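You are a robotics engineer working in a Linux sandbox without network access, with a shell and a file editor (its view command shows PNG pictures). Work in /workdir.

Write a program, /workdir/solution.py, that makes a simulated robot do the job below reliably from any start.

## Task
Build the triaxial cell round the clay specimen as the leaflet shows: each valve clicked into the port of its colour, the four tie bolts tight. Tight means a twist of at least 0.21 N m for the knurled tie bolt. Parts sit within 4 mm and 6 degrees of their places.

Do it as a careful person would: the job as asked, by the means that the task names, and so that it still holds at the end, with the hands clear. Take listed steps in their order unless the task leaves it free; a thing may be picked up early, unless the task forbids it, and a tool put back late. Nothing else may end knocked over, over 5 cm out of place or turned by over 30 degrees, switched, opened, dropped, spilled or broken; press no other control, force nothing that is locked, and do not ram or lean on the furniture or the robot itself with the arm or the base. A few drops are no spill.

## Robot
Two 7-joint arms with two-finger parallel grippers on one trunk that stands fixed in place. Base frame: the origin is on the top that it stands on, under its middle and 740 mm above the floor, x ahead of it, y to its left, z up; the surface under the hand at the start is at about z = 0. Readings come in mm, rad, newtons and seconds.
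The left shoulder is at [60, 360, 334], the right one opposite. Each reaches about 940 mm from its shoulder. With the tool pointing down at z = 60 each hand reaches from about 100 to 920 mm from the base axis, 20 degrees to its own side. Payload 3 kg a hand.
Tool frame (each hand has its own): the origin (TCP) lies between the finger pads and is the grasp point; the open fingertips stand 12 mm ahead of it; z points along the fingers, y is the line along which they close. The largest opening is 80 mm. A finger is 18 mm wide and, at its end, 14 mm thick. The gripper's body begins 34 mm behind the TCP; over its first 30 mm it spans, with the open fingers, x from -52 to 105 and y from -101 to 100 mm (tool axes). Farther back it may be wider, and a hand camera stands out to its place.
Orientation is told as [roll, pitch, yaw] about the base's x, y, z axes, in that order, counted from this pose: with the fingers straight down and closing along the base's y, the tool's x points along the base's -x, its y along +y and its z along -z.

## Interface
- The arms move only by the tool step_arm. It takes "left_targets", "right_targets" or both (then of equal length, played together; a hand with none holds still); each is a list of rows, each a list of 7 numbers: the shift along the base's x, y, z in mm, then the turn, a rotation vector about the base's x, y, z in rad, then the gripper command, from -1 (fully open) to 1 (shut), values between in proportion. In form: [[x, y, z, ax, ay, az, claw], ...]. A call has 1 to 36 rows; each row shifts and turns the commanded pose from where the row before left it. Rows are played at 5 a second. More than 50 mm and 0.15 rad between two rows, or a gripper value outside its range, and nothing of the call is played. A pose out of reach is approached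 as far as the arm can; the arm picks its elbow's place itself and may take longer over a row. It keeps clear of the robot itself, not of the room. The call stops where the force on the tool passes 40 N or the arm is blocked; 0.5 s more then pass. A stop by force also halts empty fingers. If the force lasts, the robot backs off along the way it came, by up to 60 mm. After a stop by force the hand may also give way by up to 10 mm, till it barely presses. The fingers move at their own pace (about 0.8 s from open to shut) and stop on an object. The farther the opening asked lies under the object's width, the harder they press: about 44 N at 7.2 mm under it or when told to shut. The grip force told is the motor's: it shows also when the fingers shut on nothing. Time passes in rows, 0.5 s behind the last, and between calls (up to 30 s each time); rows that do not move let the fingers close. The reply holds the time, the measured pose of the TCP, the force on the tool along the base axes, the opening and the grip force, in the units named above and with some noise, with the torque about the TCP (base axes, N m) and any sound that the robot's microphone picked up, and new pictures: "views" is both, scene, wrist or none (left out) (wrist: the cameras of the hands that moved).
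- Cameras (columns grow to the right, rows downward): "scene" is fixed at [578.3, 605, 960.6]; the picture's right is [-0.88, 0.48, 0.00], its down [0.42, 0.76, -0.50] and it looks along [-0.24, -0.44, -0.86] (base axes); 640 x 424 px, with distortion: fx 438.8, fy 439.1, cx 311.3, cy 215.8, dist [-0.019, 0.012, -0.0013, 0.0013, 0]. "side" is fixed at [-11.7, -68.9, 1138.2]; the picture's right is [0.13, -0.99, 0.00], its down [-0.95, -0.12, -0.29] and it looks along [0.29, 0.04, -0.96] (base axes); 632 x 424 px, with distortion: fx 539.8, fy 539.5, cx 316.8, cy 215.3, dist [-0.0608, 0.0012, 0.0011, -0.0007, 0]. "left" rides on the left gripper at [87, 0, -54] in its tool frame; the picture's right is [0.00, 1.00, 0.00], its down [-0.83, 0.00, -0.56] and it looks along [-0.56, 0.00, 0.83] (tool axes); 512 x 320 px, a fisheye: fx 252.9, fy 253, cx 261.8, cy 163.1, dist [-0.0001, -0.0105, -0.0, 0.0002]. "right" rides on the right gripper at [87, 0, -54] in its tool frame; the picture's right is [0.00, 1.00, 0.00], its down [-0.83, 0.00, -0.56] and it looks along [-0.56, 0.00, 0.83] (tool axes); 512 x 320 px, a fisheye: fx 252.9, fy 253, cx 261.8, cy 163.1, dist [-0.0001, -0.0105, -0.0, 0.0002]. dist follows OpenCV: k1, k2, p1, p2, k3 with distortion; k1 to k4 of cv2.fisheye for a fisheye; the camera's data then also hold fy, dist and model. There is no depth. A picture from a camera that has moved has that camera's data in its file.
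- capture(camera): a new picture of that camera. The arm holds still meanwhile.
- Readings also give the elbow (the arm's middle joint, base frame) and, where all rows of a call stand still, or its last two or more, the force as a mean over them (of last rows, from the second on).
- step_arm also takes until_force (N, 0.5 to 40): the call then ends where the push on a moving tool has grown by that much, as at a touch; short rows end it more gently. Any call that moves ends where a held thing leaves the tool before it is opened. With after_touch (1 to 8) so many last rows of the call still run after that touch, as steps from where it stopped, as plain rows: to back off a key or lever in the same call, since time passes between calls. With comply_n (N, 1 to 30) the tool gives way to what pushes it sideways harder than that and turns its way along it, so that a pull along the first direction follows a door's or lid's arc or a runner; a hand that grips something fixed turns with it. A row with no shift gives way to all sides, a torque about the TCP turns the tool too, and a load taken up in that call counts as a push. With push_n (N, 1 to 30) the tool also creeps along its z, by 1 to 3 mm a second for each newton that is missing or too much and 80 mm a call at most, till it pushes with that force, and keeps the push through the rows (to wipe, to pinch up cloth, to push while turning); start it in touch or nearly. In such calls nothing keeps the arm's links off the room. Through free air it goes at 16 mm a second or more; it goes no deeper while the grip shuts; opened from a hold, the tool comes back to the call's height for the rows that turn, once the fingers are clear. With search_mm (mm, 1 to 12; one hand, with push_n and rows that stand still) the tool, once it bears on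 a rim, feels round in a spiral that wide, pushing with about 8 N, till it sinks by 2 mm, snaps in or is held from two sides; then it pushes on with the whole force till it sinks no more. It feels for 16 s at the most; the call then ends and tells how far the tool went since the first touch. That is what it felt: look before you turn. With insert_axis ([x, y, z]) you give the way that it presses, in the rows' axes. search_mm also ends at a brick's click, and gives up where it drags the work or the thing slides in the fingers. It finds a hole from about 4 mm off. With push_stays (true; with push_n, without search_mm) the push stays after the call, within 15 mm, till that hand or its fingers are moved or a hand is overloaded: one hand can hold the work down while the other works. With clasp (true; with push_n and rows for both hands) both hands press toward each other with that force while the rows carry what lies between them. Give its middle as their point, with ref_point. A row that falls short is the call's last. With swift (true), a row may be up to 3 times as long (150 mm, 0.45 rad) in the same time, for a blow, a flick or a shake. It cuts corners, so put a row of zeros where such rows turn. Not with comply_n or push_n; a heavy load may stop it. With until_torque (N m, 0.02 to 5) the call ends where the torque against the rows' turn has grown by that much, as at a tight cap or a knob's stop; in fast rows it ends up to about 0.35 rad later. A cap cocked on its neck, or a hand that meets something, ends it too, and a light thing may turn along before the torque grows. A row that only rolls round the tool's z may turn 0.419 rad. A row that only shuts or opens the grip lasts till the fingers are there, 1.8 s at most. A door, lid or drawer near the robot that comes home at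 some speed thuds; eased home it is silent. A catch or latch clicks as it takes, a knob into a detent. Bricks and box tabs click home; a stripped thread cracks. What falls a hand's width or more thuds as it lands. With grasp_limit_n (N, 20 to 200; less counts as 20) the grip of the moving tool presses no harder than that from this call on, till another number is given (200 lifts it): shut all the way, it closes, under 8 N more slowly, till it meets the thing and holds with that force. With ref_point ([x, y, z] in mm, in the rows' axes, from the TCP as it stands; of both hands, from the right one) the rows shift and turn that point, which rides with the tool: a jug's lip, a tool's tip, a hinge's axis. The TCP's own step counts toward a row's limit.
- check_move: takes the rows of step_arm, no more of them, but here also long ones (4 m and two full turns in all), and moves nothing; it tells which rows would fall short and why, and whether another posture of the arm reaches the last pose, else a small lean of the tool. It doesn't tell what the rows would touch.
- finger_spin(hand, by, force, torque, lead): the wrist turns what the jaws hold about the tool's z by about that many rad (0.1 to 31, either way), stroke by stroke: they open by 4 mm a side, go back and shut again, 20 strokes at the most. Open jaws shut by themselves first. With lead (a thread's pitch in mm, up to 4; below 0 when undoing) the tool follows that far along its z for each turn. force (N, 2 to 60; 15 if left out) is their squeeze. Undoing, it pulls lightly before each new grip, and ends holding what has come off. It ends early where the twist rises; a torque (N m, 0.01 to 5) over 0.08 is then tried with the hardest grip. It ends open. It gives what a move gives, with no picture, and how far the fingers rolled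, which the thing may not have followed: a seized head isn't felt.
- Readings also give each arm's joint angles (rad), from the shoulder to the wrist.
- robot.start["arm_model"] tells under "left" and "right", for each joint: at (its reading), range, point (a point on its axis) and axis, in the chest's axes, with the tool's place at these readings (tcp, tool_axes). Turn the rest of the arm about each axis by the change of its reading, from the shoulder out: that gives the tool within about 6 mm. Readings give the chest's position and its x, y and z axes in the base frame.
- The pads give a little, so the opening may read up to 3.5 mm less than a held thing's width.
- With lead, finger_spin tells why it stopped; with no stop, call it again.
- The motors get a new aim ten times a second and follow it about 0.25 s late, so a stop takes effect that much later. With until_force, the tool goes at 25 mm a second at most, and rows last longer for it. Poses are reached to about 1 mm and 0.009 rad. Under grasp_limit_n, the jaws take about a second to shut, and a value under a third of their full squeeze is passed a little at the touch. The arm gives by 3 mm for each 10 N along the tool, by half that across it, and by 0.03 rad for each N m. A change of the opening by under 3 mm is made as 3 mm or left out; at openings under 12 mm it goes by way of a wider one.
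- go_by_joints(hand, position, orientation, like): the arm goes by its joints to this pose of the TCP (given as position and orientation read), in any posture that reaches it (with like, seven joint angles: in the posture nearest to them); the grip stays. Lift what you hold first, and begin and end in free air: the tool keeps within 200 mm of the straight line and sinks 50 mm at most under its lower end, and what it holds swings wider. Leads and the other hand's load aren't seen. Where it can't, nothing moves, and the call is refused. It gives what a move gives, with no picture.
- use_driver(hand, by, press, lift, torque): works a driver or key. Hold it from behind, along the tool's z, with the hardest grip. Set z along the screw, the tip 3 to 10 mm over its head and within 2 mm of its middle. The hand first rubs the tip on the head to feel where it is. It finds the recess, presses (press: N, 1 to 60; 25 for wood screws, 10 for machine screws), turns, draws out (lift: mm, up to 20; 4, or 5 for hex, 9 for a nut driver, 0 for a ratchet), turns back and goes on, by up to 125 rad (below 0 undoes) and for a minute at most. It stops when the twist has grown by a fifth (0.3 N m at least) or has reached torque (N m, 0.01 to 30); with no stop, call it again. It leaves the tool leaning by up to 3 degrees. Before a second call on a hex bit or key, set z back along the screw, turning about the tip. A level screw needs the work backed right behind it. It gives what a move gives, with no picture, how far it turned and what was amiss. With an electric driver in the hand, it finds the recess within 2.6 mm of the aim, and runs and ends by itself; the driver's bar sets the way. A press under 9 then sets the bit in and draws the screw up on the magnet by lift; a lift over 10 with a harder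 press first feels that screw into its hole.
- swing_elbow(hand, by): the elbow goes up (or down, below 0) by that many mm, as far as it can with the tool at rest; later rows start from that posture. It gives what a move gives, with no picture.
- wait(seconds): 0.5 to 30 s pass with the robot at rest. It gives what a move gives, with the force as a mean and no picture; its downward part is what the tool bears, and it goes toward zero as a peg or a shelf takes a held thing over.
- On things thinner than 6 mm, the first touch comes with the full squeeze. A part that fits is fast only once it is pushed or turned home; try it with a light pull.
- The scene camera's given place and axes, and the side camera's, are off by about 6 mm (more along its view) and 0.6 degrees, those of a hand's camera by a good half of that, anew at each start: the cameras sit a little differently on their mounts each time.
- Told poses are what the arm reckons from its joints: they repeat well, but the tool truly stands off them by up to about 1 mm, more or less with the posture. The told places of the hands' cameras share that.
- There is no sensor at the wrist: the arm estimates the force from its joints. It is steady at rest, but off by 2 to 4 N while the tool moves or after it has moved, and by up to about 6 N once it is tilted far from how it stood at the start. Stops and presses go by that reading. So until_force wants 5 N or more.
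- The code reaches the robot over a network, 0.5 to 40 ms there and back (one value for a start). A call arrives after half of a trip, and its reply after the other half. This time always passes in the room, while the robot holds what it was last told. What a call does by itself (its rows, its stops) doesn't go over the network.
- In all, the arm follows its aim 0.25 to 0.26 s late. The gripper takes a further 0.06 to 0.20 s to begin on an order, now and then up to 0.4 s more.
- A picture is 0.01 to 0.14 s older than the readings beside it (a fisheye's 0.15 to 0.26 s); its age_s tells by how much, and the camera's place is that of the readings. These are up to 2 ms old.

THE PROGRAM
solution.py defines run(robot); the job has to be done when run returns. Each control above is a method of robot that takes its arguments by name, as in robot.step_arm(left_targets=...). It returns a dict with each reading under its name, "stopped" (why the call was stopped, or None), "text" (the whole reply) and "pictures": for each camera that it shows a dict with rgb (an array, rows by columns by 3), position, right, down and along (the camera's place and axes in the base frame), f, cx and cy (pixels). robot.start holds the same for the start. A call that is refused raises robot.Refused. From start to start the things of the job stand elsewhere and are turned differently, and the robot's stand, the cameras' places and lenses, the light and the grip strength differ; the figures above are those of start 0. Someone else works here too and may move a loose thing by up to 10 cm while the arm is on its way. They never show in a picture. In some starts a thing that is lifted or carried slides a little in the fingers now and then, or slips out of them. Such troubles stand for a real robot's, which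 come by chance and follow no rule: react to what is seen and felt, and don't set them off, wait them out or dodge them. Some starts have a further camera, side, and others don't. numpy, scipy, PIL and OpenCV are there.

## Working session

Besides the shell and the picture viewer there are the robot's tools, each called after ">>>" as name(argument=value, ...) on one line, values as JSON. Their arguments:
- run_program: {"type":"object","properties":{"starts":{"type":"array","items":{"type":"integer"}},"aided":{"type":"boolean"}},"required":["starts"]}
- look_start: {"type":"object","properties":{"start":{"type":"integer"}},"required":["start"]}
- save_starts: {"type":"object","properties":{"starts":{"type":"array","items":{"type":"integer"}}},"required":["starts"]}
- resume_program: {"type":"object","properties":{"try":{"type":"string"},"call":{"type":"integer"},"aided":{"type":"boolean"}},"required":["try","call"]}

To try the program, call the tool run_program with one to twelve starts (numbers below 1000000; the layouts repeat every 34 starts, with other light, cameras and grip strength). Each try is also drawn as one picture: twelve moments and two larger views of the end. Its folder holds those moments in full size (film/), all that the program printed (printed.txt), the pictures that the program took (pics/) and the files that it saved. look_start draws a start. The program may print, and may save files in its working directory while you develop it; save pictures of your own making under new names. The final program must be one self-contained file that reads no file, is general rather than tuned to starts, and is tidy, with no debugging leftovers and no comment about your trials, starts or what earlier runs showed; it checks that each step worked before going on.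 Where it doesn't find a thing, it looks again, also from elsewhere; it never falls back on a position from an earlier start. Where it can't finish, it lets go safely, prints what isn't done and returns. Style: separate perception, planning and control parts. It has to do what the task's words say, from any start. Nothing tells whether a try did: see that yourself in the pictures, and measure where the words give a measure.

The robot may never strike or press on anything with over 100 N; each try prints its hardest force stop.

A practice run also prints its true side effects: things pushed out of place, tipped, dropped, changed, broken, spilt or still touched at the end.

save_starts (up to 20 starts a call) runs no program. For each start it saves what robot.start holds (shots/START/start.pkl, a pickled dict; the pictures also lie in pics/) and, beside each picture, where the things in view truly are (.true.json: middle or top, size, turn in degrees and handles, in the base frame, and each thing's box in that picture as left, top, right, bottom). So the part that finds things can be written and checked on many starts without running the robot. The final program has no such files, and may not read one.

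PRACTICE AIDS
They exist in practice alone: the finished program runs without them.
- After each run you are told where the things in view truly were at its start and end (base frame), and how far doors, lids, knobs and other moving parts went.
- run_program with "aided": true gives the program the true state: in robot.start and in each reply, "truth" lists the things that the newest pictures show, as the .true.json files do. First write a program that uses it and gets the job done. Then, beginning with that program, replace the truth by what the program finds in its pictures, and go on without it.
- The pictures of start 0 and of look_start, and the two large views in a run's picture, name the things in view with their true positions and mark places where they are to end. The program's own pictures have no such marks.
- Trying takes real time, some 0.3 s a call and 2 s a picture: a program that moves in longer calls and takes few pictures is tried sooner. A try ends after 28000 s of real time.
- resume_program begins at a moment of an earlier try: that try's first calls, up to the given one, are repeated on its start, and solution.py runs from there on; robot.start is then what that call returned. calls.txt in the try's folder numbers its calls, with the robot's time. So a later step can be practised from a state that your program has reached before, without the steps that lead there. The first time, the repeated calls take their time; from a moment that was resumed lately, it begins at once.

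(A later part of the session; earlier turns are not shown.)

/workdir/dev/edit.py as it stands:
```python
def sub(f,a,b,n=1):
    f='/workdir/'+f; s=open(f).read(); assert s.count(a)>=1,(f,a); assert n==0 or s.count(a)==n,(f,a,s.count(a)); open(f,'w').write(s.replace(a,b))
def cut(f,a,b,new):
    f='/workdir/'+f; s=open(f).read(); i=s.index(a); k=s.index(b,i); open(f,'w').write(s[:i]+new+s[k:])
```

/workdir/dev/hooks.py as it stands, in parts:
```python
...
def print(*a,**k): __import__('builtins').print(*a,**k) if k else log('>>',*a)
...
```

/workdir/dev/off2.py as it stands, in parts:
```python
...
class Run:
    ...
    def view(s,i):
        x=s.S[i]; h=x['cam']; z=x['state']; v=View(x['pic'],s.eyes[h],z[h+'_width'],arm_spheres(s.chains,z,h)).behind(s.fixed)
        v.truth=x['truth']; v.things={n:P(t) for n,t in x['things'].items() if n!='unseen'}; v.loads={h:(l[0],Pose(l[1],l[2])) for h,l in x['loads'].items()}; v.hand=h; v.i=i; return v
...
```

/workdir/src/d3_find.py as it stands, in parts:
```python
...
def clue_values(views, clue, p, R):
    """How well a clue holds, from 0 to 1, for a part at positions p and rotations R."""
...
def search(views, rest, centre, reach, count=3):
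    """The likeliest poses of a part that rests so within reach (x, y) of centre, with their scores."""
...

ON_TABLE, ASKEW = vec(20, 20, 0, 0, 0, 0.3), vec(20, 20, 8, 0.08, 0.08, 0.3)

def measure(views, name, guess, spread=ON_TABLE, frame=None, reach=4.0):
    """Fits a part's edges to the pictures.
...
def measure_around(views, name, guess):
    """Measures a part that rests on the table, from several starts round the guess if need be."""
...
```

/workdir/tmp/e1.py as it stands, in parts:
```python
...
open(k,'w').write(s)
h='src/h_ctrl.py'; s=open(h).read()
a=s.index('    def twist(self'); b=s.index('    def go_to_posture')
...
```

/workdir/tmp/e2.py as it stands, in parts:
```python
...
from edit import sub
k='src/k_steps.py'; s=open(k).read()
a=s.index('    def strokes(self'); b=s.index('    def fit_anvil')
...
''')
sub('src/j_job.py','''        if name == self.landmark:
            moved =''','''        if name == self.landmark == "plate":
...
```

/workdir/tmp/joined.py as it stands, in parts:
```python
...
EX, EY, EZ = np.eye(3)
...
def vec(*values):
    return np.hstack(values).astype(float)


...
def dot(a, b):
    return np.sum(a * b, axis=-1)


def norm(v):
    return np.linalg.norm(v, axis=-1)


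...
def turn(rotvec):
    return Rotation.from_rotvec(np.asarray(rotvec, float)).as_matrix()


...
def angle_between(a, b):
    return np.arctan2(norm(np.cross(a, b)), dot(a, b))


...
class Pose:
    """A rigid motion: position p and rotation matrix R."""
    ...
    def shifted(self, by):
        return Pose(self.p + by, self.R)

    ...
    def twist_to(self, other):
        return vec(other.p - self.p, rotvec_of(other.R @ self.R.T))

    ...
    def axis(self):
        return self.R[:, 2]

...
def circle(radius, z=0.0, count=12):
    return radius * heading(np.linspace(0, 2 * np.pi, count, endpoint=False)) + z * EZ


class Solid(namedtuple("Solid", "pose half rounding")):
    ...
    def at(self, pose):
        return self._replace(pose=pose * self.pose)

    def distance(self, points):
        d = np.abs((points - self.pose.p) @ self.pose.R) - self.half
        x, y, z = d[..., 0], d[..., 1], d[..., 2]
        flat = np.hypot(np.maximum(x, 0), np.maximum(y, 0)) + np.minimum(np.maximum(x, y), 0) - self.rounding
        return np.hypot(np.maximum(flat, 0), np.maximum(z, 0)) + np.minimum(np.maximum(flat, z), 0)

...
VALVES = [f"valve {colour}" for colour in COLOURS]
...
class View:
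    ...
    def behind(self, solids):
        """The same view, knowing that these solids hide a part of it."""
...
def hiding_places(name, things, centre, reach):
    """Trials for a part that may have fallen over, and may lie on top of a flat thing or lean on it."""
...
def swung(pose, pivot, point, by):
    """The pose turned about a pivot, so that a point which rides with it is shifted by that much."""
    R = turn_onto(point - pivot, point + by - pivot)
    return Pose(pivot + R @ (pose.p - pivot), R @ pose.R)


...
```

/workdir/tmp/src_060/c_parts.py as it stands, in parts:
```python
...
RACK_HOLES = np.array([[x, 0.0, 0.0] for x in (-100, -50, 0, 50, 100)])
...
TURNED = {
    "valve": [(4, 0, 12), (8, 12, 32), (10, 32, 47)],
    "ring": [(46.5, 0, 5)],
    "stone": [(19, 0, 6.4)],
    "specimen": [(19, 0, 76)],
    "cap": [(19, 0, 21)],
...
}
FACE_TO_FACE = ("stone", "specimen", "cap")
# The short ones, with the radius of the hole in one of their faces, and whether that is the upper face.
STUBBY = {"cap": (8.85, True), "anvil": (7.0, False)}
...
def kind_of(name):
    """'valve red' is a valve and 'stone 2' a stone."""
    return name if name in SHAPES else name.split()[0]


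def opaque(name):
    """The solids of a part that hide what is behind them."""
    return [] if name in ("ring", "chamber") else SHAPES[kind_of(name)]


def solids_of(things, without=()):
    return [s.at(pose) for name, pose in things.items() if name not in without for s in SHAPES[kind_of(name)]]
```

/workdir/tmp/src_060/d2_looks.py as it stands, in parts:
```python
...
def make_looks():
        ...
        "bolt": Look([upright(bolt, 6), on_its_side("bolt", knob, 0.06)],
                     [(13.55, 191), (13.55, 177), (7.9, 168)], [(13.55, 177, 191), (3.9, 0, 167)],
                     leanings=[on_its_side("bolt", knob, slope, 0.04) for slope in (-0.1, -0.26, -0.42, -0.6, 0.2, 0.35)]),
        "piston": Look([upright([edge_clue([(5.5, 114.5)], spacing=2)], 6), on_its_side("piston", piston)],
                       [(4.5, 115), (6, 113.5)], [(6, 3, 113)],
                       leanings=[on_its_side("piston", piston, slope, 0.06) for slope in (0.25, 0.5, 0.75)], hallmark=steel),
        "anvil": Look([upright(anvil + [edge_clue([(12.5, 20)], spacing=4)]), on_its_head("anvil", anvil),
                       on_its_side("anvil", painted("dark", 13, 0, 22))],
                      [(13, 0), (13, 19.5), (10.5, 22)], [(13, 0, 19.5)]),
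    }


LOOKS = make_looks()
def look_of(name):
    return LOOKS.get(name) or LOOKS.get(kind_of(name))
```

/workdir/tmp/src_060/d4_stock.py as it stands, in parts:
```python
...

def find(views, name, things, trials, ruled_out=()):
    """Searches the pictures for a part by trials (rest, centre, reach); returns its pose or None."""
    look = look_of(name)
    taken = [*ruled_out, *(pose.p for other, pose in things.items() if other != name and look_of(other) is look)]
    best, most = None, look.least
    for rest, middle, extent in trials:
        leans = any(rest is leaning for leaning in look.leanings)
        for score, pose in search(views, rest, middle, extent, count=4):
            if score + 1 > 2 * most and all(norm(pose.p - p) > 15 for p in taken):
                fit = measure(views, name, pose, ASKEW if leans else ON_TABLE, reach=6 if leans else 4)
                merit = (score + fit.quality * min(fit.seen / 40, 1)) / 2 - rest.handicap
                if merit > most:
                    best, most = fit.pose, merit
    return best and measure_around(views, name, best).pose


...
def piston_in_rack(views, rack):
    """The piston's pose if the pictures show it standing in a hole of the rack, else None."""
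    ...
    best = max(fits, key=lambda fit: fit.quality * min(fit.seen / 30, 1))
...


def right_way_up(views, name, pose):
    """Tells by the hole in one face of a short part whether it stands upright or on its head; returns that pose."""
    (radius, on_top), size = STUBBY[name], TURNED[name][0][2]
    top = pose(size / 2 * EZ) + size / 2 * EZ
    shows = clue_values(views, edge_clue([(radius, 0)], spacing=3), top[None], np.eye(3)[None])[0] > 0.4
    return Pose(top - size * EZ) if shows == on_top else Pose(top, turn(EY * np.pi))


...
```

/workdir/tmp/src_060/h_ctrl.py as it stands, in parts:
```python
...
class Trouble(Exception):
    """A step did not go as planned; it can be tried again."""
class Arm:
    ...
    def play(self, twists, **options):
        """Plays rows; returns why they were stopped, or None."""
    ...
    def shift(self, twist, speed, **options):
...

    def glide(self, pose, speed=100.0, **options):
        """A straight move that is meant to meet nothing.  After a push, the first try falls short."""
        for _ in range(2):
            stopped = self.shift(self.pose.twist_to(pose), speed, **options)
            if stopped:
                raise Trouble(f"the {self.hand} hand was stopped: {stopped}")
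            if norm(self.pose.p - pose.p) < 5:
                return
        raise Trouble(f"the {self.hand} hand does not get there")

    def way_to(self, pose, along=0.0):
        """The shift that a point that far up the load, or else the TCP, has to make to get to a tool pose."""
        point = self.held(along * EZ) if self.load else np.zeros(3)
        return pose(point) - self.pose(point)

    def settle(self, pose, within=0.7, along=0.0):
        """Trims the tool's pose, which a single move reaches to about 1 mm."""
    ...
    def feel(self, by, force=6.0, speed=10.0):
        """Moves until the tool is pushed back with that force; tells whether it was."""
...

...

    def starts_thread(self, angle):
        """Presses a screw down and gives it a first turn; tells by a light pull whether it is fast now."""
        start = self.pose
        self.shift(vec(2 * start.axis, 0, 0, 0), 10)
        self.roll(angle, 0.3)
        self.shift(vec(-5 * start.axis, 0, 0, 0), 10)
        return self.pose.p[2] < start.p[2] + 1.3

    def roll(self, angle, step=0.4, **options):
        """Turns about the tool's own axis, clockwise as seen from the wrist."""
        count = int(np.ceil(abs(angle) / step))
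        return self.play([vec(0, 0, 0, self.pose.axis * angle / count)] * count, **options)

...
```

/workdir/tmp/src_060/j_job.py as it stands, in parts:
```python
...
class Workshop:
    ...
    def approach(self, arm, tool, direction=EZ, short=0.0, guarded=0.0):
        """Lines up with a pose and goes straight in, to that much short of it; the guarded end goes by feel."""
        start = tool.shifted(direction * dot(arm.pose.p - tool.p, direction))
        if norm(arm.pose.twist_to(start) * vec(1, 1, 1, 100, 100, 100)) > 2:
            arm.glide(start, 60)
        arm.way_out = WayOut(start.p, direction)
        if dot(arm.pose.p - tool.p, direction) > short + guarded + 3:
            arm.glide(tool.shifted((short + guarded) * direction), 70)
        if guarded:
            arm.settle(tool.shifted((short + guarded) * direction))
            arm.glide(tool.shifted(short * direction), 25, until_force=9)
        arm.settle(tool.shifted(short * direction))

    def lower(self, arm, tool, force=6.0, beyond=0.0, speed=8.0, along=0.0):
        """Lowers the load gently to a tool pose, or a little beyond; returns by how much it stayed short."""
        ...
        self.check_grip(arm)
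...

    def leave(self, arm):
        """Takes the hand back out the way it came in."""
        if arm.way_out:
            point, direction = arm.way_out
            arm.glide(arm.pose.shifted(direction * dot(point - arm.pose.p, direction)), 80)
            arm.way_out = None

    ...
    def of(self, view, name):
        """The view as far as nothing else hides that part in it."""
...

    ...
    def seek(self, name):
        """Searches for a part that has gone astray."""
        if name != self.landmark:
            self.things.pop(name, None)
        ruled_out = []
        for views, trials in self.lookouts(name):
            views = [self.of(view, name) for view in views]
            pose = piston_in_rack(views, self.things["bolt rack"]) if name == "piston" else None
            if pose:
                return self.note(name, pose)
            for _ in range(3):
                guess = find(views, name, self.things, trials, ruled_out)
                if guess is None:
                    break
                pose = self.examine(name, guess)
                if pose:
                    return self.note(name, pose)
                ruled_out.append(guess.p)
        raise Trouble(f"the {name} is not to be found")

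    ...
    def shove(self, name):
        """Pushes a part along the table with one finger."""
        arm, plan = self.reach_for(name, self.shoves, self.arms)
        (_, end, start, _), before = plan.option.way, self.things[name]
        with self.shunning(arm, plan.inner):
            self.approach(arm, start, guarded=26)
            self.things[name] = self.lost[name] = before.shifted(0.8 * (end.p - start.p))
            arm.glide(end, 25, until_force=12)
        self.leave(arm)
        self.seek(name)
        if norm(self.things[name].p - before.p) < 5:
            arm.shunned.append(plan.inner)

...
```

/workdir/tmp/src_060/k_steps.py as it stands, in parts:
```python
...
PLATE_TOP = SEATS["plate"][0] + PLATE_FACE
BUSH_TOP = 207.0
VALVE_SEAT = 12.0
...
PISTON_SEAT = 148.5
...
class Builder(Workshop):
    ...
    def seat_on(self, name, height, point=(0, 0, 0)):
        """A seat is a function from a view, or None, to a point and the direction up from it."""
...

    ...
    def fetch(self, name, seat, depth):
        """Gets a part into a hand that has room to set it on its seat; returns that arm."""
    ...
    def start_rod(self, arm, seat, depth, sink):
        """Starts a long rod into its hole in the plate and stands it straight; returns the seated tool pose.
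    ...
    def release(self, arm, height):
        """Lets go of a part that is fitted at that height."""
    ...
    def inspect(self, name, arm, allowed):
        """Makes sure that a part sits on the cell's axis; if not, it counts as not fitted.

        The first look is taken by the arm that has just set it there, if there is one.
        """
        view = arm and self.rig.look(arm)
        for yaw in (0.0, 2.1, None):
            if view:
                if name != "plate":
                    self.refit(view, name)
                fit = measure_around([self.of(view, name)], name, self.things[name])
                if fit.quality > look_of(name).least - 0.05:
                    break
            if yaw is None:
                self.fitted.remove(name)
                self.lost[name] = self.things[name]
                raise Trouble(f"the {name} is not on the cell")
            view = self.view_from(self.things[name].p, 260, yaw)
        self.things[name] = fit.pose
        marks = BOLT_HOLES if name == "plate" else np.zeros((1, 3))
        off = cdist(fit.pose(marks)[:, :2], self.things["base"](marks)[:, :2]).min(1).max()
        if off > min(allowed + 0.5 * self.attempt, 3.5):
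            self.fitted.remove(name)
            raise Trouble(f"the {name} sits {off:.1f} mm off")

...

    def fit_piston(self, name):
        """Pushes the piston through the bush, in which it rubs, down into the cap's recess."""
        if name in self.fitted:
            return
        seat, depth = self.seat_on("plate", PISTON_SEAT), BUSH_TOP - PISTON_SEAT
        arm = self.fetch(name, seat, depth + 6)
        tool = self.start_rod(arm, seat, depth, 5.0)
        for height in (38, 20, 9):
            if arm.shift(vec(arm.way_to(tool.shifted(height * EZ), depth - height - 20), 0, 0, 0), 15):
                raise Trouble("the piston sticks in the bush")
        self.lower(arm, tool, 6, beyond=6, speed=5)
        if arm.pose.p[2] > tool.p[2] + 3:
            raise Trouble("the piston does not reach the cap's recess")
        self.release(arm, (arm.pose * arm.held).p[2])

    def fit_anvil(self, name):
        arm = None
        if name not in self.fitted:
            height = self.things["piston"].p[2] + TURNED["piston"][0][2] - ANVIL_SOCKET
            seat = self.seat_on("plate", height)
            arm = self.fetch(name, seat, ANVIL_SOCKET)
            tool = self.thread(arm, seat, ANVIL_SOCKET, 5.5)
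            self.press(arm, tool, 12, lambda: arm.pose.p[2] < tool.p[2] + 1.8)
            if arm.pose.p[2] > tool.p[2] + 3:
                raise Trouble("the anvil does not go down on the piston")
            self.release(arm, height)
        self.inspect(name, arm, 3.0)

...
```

```bash
cd /workdir; grep -n "class Solid" -A52 src/b_geom.py; grep -n "def sees" -A22 src/d1_view.py; grep -n "PAINTS" -A22 src/d1_view.py | head -40; grep -n "Trouble\|== seek\|  find \|confirmed" runs/060_start35/log.txt | cut -c1-200 | head -30
```

```text
107:class Solid(namedtuple("Solid", "pose half rounding")):
108-    """A box whose outline is grown by a rounding radius: a block or a cylinder."""
109-
110-    @staticmethod
111-    def block(x, y, z):
112-        low, high = np.array([x, y, z], float).T
113-        return Solid(Pose((low + high) / 2), (high - low) / 2, 0.0)
114-
115-    @staticmethod
116-    def cylinder(radius, bottom, top):
117-        return Solid(Pose([0, 0, (bottom + top) / 2]), vec(0, 0, (top - bottom) / 2), radius)
118-
119-    def at(self, pose):
120-        return self._replace(pose=pose * self.pose)
121-
122-    def distance(self, points):
123-        d = np.abs((points - self.pose.p) @ self.pose.R) - self.half
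124-        x, y, z = d[..., 0], d[..., 1], d[..., 2]
125-        flat = np.hypot(np.maximum(x, 0), np.maximum(y, 0)) + np.minimum(np.maximum(x, y), 0) - self.rounding
126-        return np.hypot(np.maximum(flat, 0), np.maximum(z, 0)) + np.minimum(np.maximum(flat, z), 0)
127-
128-    def first_hit(self, eye, rays, grown=0.0):
129-        """How many times each ray goes from the eye to the solid, grown by that much."""
130-        start = (eye - self.pose.p) @ self.pose.R
131-        rays = rays @ self.pose.R + 1e-9
132-        half = self.half + self.rounding * vec(1, 1, 0) + grown
133-        enters, leaves = 0.0, np.inf
134-        for k in range(3):
135-            middle, spread = -start[k] / rays[..., k], np.abs(half[k] / rays[..., k])
136-            enters, leaves = np.maximum(enters, middle - spread), np.minimum(leaves, middle + spread)
137-        if self.rounding:
138-            flat = rays[..., 0] ** 2 + rays[..., 1] ** 2
139-            middle = -rays[..., :2] @ start[:2] / flat
140-            spread = middle ** 2 - (start[:2] @ start[:2] - half[0] ** 2) / flat
141-            spread = np.sign(spread) * np.sqrt(np.abs(spread))
142-            enters, leaves = np.maximum(enters, middle - spread), np.minimum(leaves, middle + spread)
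143-        return np.where(enters < leaves, enters, np.inf)
144-
145-
118:    def sees(self, points, pixels=None):
119-        pixels = self.pixels(points) if pixels is None else pixels
120-        return self.sample(self.depth, pixels, cv2.INTER_NEAREST) > np.maximum(norm(points - self.camera.p) - 5, 0)
121-
122-    def mm_per_pixel(self, point):
123-        return norm(point - self.camera.p) / self.focus[0]
124-
125-    def table_colour(self):
126-        """The colour that most of the picture has."""
127-        return np.median(self.rgb[self.clear], axis=0)
128-
129-    def layer(self, name):
130-        """The picture balanced to a grey table, or a measure taken of that."""
131-        if name not in self.layers:
132-            self.layers[name] = self._make_layer(name).astype(np.float32)
133-        return self.layers[name]
134-
135-    def _make_layer(self, name):
136-        if name == "balanced":
137-            image = self.rgb / self.eye.white
138-            grey = self.clear & (np.ptp(image, axis=-1) < 0.12 * image.max(-1))
139-            return image / np.percentile(image[grey] if grey.any() else image, 60)
140-        if name == "contrast":
18:PAINTS = {
19-    "red": ((-10, 13), (0.35, 2), (0.2, 9)),
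20-    "brown": ((17, 27), (0.42, 2), (0.15, 9)),
21-    "wood": ((29, 37), (0.28, 0.62), (0.3, 9)),
22-    "yellow": ((41, 56), (0.35, 2), (0.25, 9)),
23-    "green": ((110, 155), (0.28, 2), (0.2, 9)),
24-    "blue": ((208, 232), (0.4, 2), (0.2, 9)),
25-    "cream": ((35, 68), (0.09, 0.24), (0.9, 9)),
26-    "paper": ((30, 90), (0.08, 0.3), (0.45, 9)),
27-    "dark": ((-400, 400), (-1, 0.3), (-1, 0.62)),
28-    "grey": ((-400, 400), (-1, 0.12), (0.65, 9)),
29-    "steel": ((-400, 400), (-1, 0.2), (-1, 9)),
30-}
31-
32-
33-def gripper_blocks(opening):
34-    """The parts of a gripper that its own camera sees, as x, y, z ranges in the tool frame."""
35-    blocks = [((-54, 23), vec(y, y + 26), (-60, -32)) for y in range(-104, 104, 26)]
36-    for side in (1, -1):
37-        inner = opening / 2
38-        blocks.append(((-10, 11), side * vec(inner - 1.5, inner + 16), (-14, 14.5)))
39-        blocks.append(((-12, 12.5), side * vec(inner + 2, inner + 22), (-22, -4)))
40-        blocks.append(((-13, 13.5), side * vec(inner + 4, inner + 30), (-34, -14)))
--
154:        for measure, (low, high), soft in zip(measures, PAINTS[name], (4, 0.07, 0.15)):
155-            match = match * ramp(measure, low - soft, low) * ramp(measure, high + soft, high)
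156-        return match
157-
158-
159-class Eye:
160-    """A hand's camera: where it is said to sit on the tool, and how far off that is."""
161-
162-    def __init__(self):
163-        self.mounts = []
164-        self.correction, self.calibrated = Pose(), False
165-        self.white = np.ones(3)
166-
167-    def note(self, tool, picture):
168-        self.mounts.append(tool.inverse() * told_camera(picture))
169-        turns = Rotation.from_matrix([m.R for m in self.mounts])
64:[ 419.9] == seek valve blue
66:[ 466.4]    find valve blue [213.52 218.55   7.17] err [ 0.4 -0.7  0.2] tilt 85.0/84
68:[ 509.6]    find valve blue [212.08 219.53   7.17] err [-1.   0.2  0.2] tilt 85.0/84
69:[ 509.6]    measure confirmed valve blue #45 q0.52 n304 moved [-0.   0.1  0. ] err [-1.   0.3  0.2] tilt 85.0/84
70:[ 509.6]    measure confirmed valve blue #45 q0.58 n305 moved [ 0.9  0.  -1. ] err [-0.4  0.2  1.7] tilt 79.0/84
71:[ 509.6]    measure confirmed valve blue #45 q0.52 n304 moved [-1.4  1.   0. ] err [-1.   0.2  0.2] tilt 85.0/84
72:[ 509.6]    measure confirmed valve blue #45 q0.58 n309 moved [-0.5  1.  -0.8] err [-0.4  0.2  1.7] tilt 79.3/84
103:[ 659.6]    find valve green [ 236.2  -209.61    7.17] err [-0.2 -1.   0.2] tilt 85.0/84
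278:[1162.4] >> Trouble: the right hand was stopped: stopped in row 5 (right hand): the held thing left the tool; the commanded pose is now the measured one.
280:[1167.0] == seek bolt 2
282:[1190.6]    find bolt 2 [531.83 147.42   3.99] err [110.6 202.1 -92.3] tilt 86.6/2
284:[1230.3]    find bolt 2 [310.33 190.18  22.97] err [ 26.6 301.7 -56.1] tilt 76.1/0
285:[1230.3]    measure confirmed bolt 2 #97 q0.46 n172 moved [-0.1 -0.1  0. ] err [ 26.5 301.7 -56.1] tilt 76.1/0
286:[1230.3]    measure confirmed bolt 2 #97 q0.42 n175 moved [-1.5 -1.1  3.9] err [ 25.9 301.2 -54.5] tilt 77.5/0
287:[1230.3]    measure confirmed bolt 2 #97 q0.53 n194 moved [-4.8 -0.1  0. ] err [110.8 202.1 -92.3] tilt 86.6/2
288:[1230.3]    measure confirmed bolt 2 #97 q0.50 n305 moved [-6.9 -0.7 14.8] err [109.7 201.4 -84.4] tilt 90.7/2
290:[1230.3] >> Trouble: no hand has room at the bolt 2.
293:[1241.0] >> Trouble: no hand has room at the bolt 2.
296:[1247.1] >> Trouble: no hand has room at the bolt 2.
299:[1253.3] >> Trouble: no hand has room at the bolt 2.
302:[1259.8] >> Trouble: no hand has room at the bolt 2.
```

```bash
cd /workdir; cat > tmp/e.py <<'EOF'
import sys; sys.path.insert(0,'/workdir/dev')
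from edit import *
# 1 hallmarks
sub('src/d2_looks.py','''[(13, 0), (13, 19.5), (10.5, 22)], [(13, 0, 19.5)]),''','''[(13, 0), (13, 19.5), (10.5, 22)], [(13, 0, 19.5)], hallmark=anvil[0]),''')
cut('src/d4_stock.py','def find(','def right_way_up','''def is_marked(views, name, pose):
    """Whether close pictures show a part's hallmark, if it has one, at that pose."""
    hallmark = look_of(name).hallmark
    return not hallmark or clue_values(views, hallmark, pose.p[None], pose.R[None])[0] > 0.6


def has_room(name, pose, things):
    """Whether a part can lie so without running through one of the other things."""
    if kind_of(name) not in TURNED or abs(pose.axis[2]) > 0.8:
        return True
    core = pose(np.linspace(0, TURNED[kind_of(name)][-1][2], 20)[:, None] * EZ)
    others = [solid.at(place) for other, place in things.items() if other not in (name, "leaflet") for solid in opaque(other)]
    return all(solid.distance(core).min() > -3 for solid in others)


def find(views, name, things, trials, ruled_out=()):
    """Searches the pictures for a part by trials (rest, centre, reach); returns its pose or None."""
    look = look_of(name)
    taken = [*ruled_out, *(pose.p for other, pose in things.items() if other != name and look_of(other) is look)]
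    best, most = None, look.least
    for rest, middle, extent in trials:
        leans = any(rest is leaning for leaning in look.leanings)
        for score, pose in search(views, rest, middle, extent, count=4):
            if score + 1 > 2 * most and all(norm(pose.p - p) > 15 for p in taken):
                fit = measure(views, name, pose, ASKEW if leans else ON_TABLE, reach=6 if leans else 4)
                merit = (score + fit.quality * min(fit.seen / 40, 1)) / 2 - rest.handicap
                if merit > most and has_room(name, fit.pose, things):
                    best, most = fit.pose, merit
    return best and measure_around(views, name, best).pose


def confirmed(views, name, guesses):
    """The pose near one of the guesses that close pictures from several sides bear out best, or None."""
    best, most = None, look_of(name).least - 0.05
    for guess, (spread, handicap) in itertools.product(guesses, ((ON_TABLE, 0.0), (ASKEW, 0.05))):
        fit = measure(views, name, guess, spread, reach=6)
        if fit.quality - handicap > most and is_marked(views, name, fit.pose):
            best, most = fit.pose, fit.quality - handicap
    return right_way_up(views, name, best) if best and name in STUBBY and abs(best.axis[2]) > 0.8 else best


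def rod_in_rack(views, name, things):
    """A bolt's or the piston's pose if the pictures show it standing in a free hole of the rack, else None."""
    holes = things["bolt rack"](RACK_HOLES)
    others = [pose.p for other, pose in things.items() if other != name and kind_of(other) in RODS]
    fits = [measure(views, name, look_of(name).rests[0].pose.shifted(hole), IN_RACK, reach=9)
            for hole in holes if all(norm(hole - p) > 20 for p in others)]
    best = max(fits, key=lambda fit: fit.quality * min(fit.seen / 30, 1), default=None)
    return best.pose if best and best.quality > 0.58 and best.seen > 15 else None


''')
sub('src/d3_find.py','ON_TABLE, ASKEW = vec(20, 20, 0, 0, 0, 0.3), vec(20, 20, 8, 0.08, 0.08, 0.3)','ON_TABLE, ASKEW, IN_RACK = vec(20, 20, 0, 0, 0, 0.3), vec(20, 20, 8, 0.08, 0.08, 0.3), vec(1, 1, 0, 0.03, 0.03, 0)')
sub('src/c_parts.py','FACE_TO_FACE = ("stone", "specimen", "cap")','FACE_TO_FACE, RODS = ("stone", "specimen", "cap"), ("bolt", "piston")')
sub('src/j_job.py','''piston_in_rack(views, self.things["bolt rack"]) if name == "piston" else None''','''rod_in_rack(views, name, self.things) if kind_of(name) in RODS else None''')
sub('src/k_steps.py','''                fit = measure_around([self.of(view, name)], name, self.things[name])
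                if fit.quality > look_of(name).least - 0.05:
''','''                views = [self.of(view, name)]
                fit = measure_around(views, name, self.things[name])
                if fit.quality > look_of(name).least - 0.05 and is_marked(views, name, fit.pose):
''')
# 3 first turn about the load's axis
cut('src/h_ctrl.py','    def starts_thread','    def roll(','''    def starts_thread(self, angle):
        """Presses a screw down and gives it a first turn; tells by a light pull whether it is fast now."""
        start, up = self.pose, self.pose.R @ self.held.axis
        self.shift(vec(-2 * up, 0, 0, 0), 10)
        count = int(np.ceil(angle / 0.14))
        self.play([vec(0, 0, 0, -up * angle / count)] * count)
        self.shift(vec(5 * up, 0, 0, 0), 10)
        return self.pose.p[2] < start.p[2] + 1.3

''')
# 4 approach and leave
sub('src/j_job.py','''            arm.glide(tool.shifted(short * direction), 25, until_force=9)
        arm.settle(tool.shifted(short * direction))
''','''            if arm.feel(tool.p + short * direction - arm.pose.p, 9, 25):
                if dot(arm.pose.p - tool.p, direction) > short + 2:
                    raise Trouble(f"the {arm.hand} hand meets something on its way in")
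                short = dot(arm.pose.p - tool.p, direction) + 1
        arm.settle(tool.shifted(short * direction))
''')
sub('src/j_job.py','''        """Takes the hand back out the way it came in."""
''','''        """Takes the hand back out the way it came in, as far as the arm can follow that."""
''')
sub('src/j_job.py','''dot(point - arm.pose.p, direction)), 80)''','''dot(point - arm.pose.p, direction)), 80, within=np.inf)''')
cut('src/h_ctrl.py','    def glide(','    def way_to','''    def glide(self, pose, speed=100.0, within=5.0):
        """A straight move that is meant to meet nothing.  After a push, the first try falls short."""
        for _ in range(2):
            stopped = self.shift(self.pose.twist_to(pose), speed)
            if stopped:
                raise Trouble(f"the {self.hand} hand was stopped: {stopped}")
            if norm(self.pose.p - pose.p) < 5:
                return
        if norm(self.pose.p - pose.p) > within:
            raise Trouble(f"the {self.hand} hand does not get there")

''')
sub('src/j_job.py','''            arm.glide(end, 25, until_force=12)
''','''            arm.feel(end.p - arm.pose.p, 12, 25)
''')
# 5 piston
cut('src/k_steps.py','    def fit_piston','    def fit_anvil','''    def find_recess(self, arm, tool):
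        """Lowers the piston into the cap's recess.

        Where it meets the cap's face instead, it is swung about in the bush until it goes in,
        and then the other way, which draws the cap back to the middle.
        """
        end = tool(arm.held.p)

        def sinks(offset, lift):
            leaning = swung(tool, vec(end[:2], BUSH_MIDDLE), end, offset)
            if lift:
                arm.glide(leaning.shifted(lift * EZ), 15)
            return self.lower(arm, leaning, 6, beyond=6, speed=5) < 3

        if sinks(np.zeros(3), 0):
            return
        for offset in circle(1.6, 0, 6)[[0, 2, 4, 1, 3, 5]]:
            if sinks(offset, 8) and sinks(-offset, 1.5) and sinks(np.zeros(3), 1.5):
                return
        raise Trouble("the piston does not reach the cap's recess")

    def fit_piston(self, name):
        """Pushes the piston through the bush, in which it rubs, down into the cap's recess."""
        if name in self.fitted:
            return
        seat, depth = self.seat_on("plate", PISTON_SEAT), BUSH_TOP - PISTON_SEAT
        arm = self.fetch(name, seat, depth + 6)
        tool = self.start_rod(arm, seat, depth, 5.0)
        for height in (38, 20, 9):
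            if arm.shift(vec(arm.way_to(tool.shifted(height * EZ), depth - height - 20), 0, 0, 0), 15):
                raise Trouble("the piston sticks in the bush")
        self.find_recess(arm, tool)
        self.release(arm, (arm.pose * arm.held).p[2])

''')
sub('src/k_steps.py','BUSH_TOP = 207.0','BUSH_MIDDLE, BUSH_TOP = 184.0, 207.0')
EOF
python3 tmp/e.py; grep -n "glide(.*until_force\|glide(.*=" src/*.py; ./build.sh
cat > dev/t_fix.py <<'EOF'
from off2 import *
# anvil hallmark
for d in sorted(glob.glob('/workdir/runs/05[6-9]*')+glob.glob('/workdir/runs/060*')):
    try: r=Run(d.split('/')[-1])
    except Exception: continue
    for i,s in enumerate(r.S):
        if 'anvil' in s['things'] and s['things']['anvil'][0][2]>200 and s['tag'] in('inspect','view_from'):
            v=r.view(i); w=v.behind(solids_of(v.things,['anvil'])); f=measure_around([w],'anvil',v.things['anvil'])
            print(d[-12:],i,s['tag'],round(f.quality,2),clue_values([w],LOOKS['anvil'].hallmark,f.pose.p[None],f.pose.R[None]).round(2),[t['centre'] for t in s['truth'] or [] if t['name']=='piston anvil'],flush=True)
r=Run('060_start35')
for i in range(88,100): print(i,r.S[i]['tag'],r.S[i]['state']['clock'])
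EOF
cd dev; python3 t_fix.py
```

```text
src/h_ctrl.py:82:    def glide(self, pose, speed=100.0, within=5.0):
src/j_job.py:109:            arm.glide(arm.pose.shifted(direction * dot(point - arm.pose.p, direction)), 80, within=np.inf)
2883 solution.py
/057_start11 126 inspect 0.84 [0.43] [[404.0, 151.0, 263.0]]
/057_start13 113 inspect 0.8 [1.] [[334.0, 120.0, 262.0]]
s/057_start3 120 inspect 0.82 [1.] [[388.0, -63.0, 262.0]]
/060_start41 130 inspect 0.71 [1.] [[428.0, 165.0, 263.0]]
/060_start42 118 inspect 0.78 [0.79] [[331.0, -124.0, 263.0]]
/060_start48 127 inspect 0.81 [1.] [[353.0, 162.0, 262.0]]
/060_start66 144 inspect 0.35 [0.17] [[494.0, 191.0, 11.0]]
/060_start66 145 view_from 0.55 [0.02] [[494.0, 191.0, 11.0]]
/060_start67 114 inspect 0.79 [0.5] [[389.0, 167.0, 262.0]]
/060_start74 117 inspect 0.77 [0.55] [[270.0, 111.0, 262.0]]
88 aim 1064.9
89 inspect 1076.3
90 reach_for 1092.2
91 aim 1108.3
92 aim 1111.8
93 reach_for 1152.5
94 view_from 1171.4
95 view_from 1178.6
96 view_from 1190.6
97 view_from 1207.1
98 view_from 1214.8
99 view_from 1230.3
```

```bash
cd /workdir; cat > dev/t_fix.py <<'EOF'
from off2 import *
for d in sorted(glob.glob('/workdir/runs/05[6-9]*')+glob.glob('/workdir/runs/060*')):
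    try: r=Run(d.split('/')[-1])
    except Exception: continue
    for i,s in enumerate(r.S):
        if 'anvil' in s['things'] and (s['things']['anvil'][0][2]>200 and s['tag'] in('inspect','view_from') or i>100 and s['tag']=='reach_for' and any(t['name']=='piston anvil' and norm(vec(t['centre'])-r.tool(s).p)<150 for t in s['truth'] or [])):
            v=r.view(i); w=v.behind(solids_of(v.things,['anvil'])); f=measure_around([w],'anvil',v.things['anvil'])
            print(d[-12:],i,s['tag'],round(f.quality,2),[clue_values([w],(p,LOOKS['anvil'].hallmark[1]),f.pose.p[None],f.pose.R[None]).round(2)[0] for p in('dark','steel','not yellow')],[t['centre'] for t in s['truth'] or [] if t['name']=='piston anvil'],flush=True)
r=Run('060_start35')
V=[r.view(i) for i in(94,95,96)]; th=dict(V[0].things); th.pop('bolt 2',None)
V=[v.behind(solids_of(th)) for v in V]
for n in('bolt 2','piston'):
  t2=dict(th); 
  if n=='piston': t2.pop('piston'); V=[r.view(i).behind(solids_of(t2)) for i in(94,95,96)]
  for h in th['bolt rack'](RACK_HOLES):
    f=measure(V,n,look_of(n).rests[0].pose.shifted(h),IN_RACK,reach=9); print(n,h,round(f.quality,2),f.seen,np.degrees(angle_between(f.pose.axis,EZ)).round(1))
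  p=rod_in_rack(V,n,t2); print(p and (p.p,p.axis))
print(has_room('bolt 2',Pose([531.83,147.42,3.99],turn(EY*1.5)),th),[ (n,p.p) for n,p in th.items() if n in VALVES+['base']])
V=[r.view(i).behind(solids_of(th)) for i in(94,95,96)]
import time; t=time.time(); last=vec(*r.S[93]['things']['bolt 2'][0])
p=find(V,'bolt 2',th,hiding_places('bolt 2',th,last,190)); print(p and (p.p,p.axis),time.time()-t)
EOF
cd dev; python3 t_fix.py
```

```text
/057_start11 123 reach_for 0.86 [np.float64(0.99), np.float64(1.0), np.float64(1.0)] [[345.0, -332.0, 11.0]]
/057_start11 126 inspect 0.84 [np.float64(0.43), np.float64(1.0), np.float64(1.0)] [[404.0, 151.0, 263.0]]
/057_start13 110 reach_for 0.81 [np.float64(1.0), np.float64(1.0), np.float64(1.0)] [[423.0, -348.0, 11.0]]
/057_start13 113 inspect 0.8 [np.float64(1.0), np.float64(1.0), np.float64(1.0)] [[334.0, 120.0, 262.0]]
s/057_start3 117 reach_for 0.83 [np.float64(1.0), np.float64(1.0), np.float64(1.0)] [[593.0, -321.0, 11.0]]
s/057_start3 120 inspect 0.82 [np.float64(1.0), np.float64(1.0), np.float64(1.0)] [[388.0, -63.0, 262.0]]
/059_start31 189 reach_for 0.78 [np.float64(0.99), np.float64(1.0), np.float64(1.0)] [[206.0, -347.0, 11.0]]
/059_start31 196 reach_for 0.81 [np.float64(1.0), np.float64(1.0), np.float64(1.0)] [[244.0, -324.0, 11.0]]
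/059_start31 197 reach_for 0.84 [np.float64(1.0), np.float64(1.0), np.float64(1.0)] [[244.0, -324.0, 11.0]]
/059_start31 234 reach_for 0.88 [np.float64(1.0), np.float64(1.0), np.float64(1.0)] [[261.0, -401.0, 11.0]]
/059_start33 252 reach_for 0.23 [np.float64(0.0), np.float64(0.0), np.float64(0.0)] [[156.0, 87.0, 11.0]]
/060_start41 127 reach_for 0.8 [np.float64(1.0), np.float64(1.0), np.float64(1.0)] [[418.0, -164.0, 11.0]]
/060_start41 130 inspect 0.71 [np.float64(1.0), np.float64(0.99), np.float64(1.0)] [[428.0, 165.0, 263.0]]
/060_start42 115 reach_for 0.82 [np.float64(1.0), np.float64(1.0), np.float64(1.0)] [[272.0, -615.0, 11.0]]
/060_start42 118 inspect 0.78 [np.float64(0.79), np.float64(1.0), np.float64(1.0)] [[331.0, -124.0, 263.0]]
/060_start48 124 reach_for 0.84 [np.float64(1.0), np.float64(1.0), np.float64(1.0)] [[163.0, 140.0, 11.0]]
/060_start48 127 inspect 0.81 [np.float64(1.0), np.float64(1.0), np.float64(1.0)] [[353.0, 162.0, 262.0]]
/060_start66 138 reach_for 0.79 [np.float64(1.0), np.float64(1.0), np.float64(1.0)] [[51.0, -188.0, 11.0]]
/060_start66 144 inspect 0.35 [np.float64(0.17), np.float64(1.0), np.float64(1.0)] [[494.0, 191.0, 11.0]]
/060_start66 145 view_from 0.55 [np.float64(0.02), np.float64(0.19), np.float64(0.25)] [[494.0, 191.0, 11.0]]
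/060_start67 111 reach_for 0.81 [np.float64(1.0), np.float64(1.0), np.float64(1.0)] [[171.0, 87.0, 11.0]]
/060_start67 114 inspect 0.79 [np.float64(0.5), np.float64(1.0), np.float64(1.0)] [[389.0, 167.0, 262.0]]
/060_start73 107 reach_for 0.74 [np.float64(0.0), np.float64(0.0), np.float64(0.0)] [[339.0, -109.0, 11.0]]
/060_start74 114 reach_for 0.73 [np.float64(1.0), np.float64(1.0), np.float64(1.0)] [[471.0, 36.0, 11.0]]
/060_start74 117 inspect 0.77 [np.float64(0.55), np.float64(1.0), np.float64(1.0)] [[270.0, 111.0, 262.0]]
bolt 2 [ 320.24 -148.8     0.  ] 0.32 23 1.0
bolt 2 [ 370.24 -148.88    0.  ] 0.69 41 0.2
bolt 2 [ 420.24 -148.95    0.  ] 0.72 186 1.5
bolt 2 [ 470.24 -149.03    0.  ] 0.26 203 0.7
bolt 2 [ 520.24 -149.1     0.  ] 0.53 45 0.4
(array([ 418.96, -148.56,    6.  ]), array([ 0.02, -0.02,  1.  ]))
piston [ 320.24 -148.8     0.  ] 0.77 24 0.3
piston [ 370.24 -148.88    0.  ] 0.39 36 1.8
piston [ 420.24 -148.95    0.  ] 0.5 116 1.4
piston [ 470.24 -149.03    0.  ] 0.4 169 1.9
piston [ 520.24 -149.1     0.  ] 0.0 3 0.0
(array([ 320.19, -148.6 ,    6.  ]), array([-0.  ,  0.01,  1.  ]))
True [('base', array([402.87, 206.26,   0.  ])), ('valve red', array([353.44, 109.67,  12.  ])), ('valve yellow', array([468.36, 120.12,  12.  ])), ('valve blue', array([391.14, 112.97,  12.  ])), ('valve green', array([429.89, 116.17,  12.  ]))]
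(array([526.48, 143.32,   3.99]), array([-0.03, -1.  ,  0.06])) 2.2422068119049072
```

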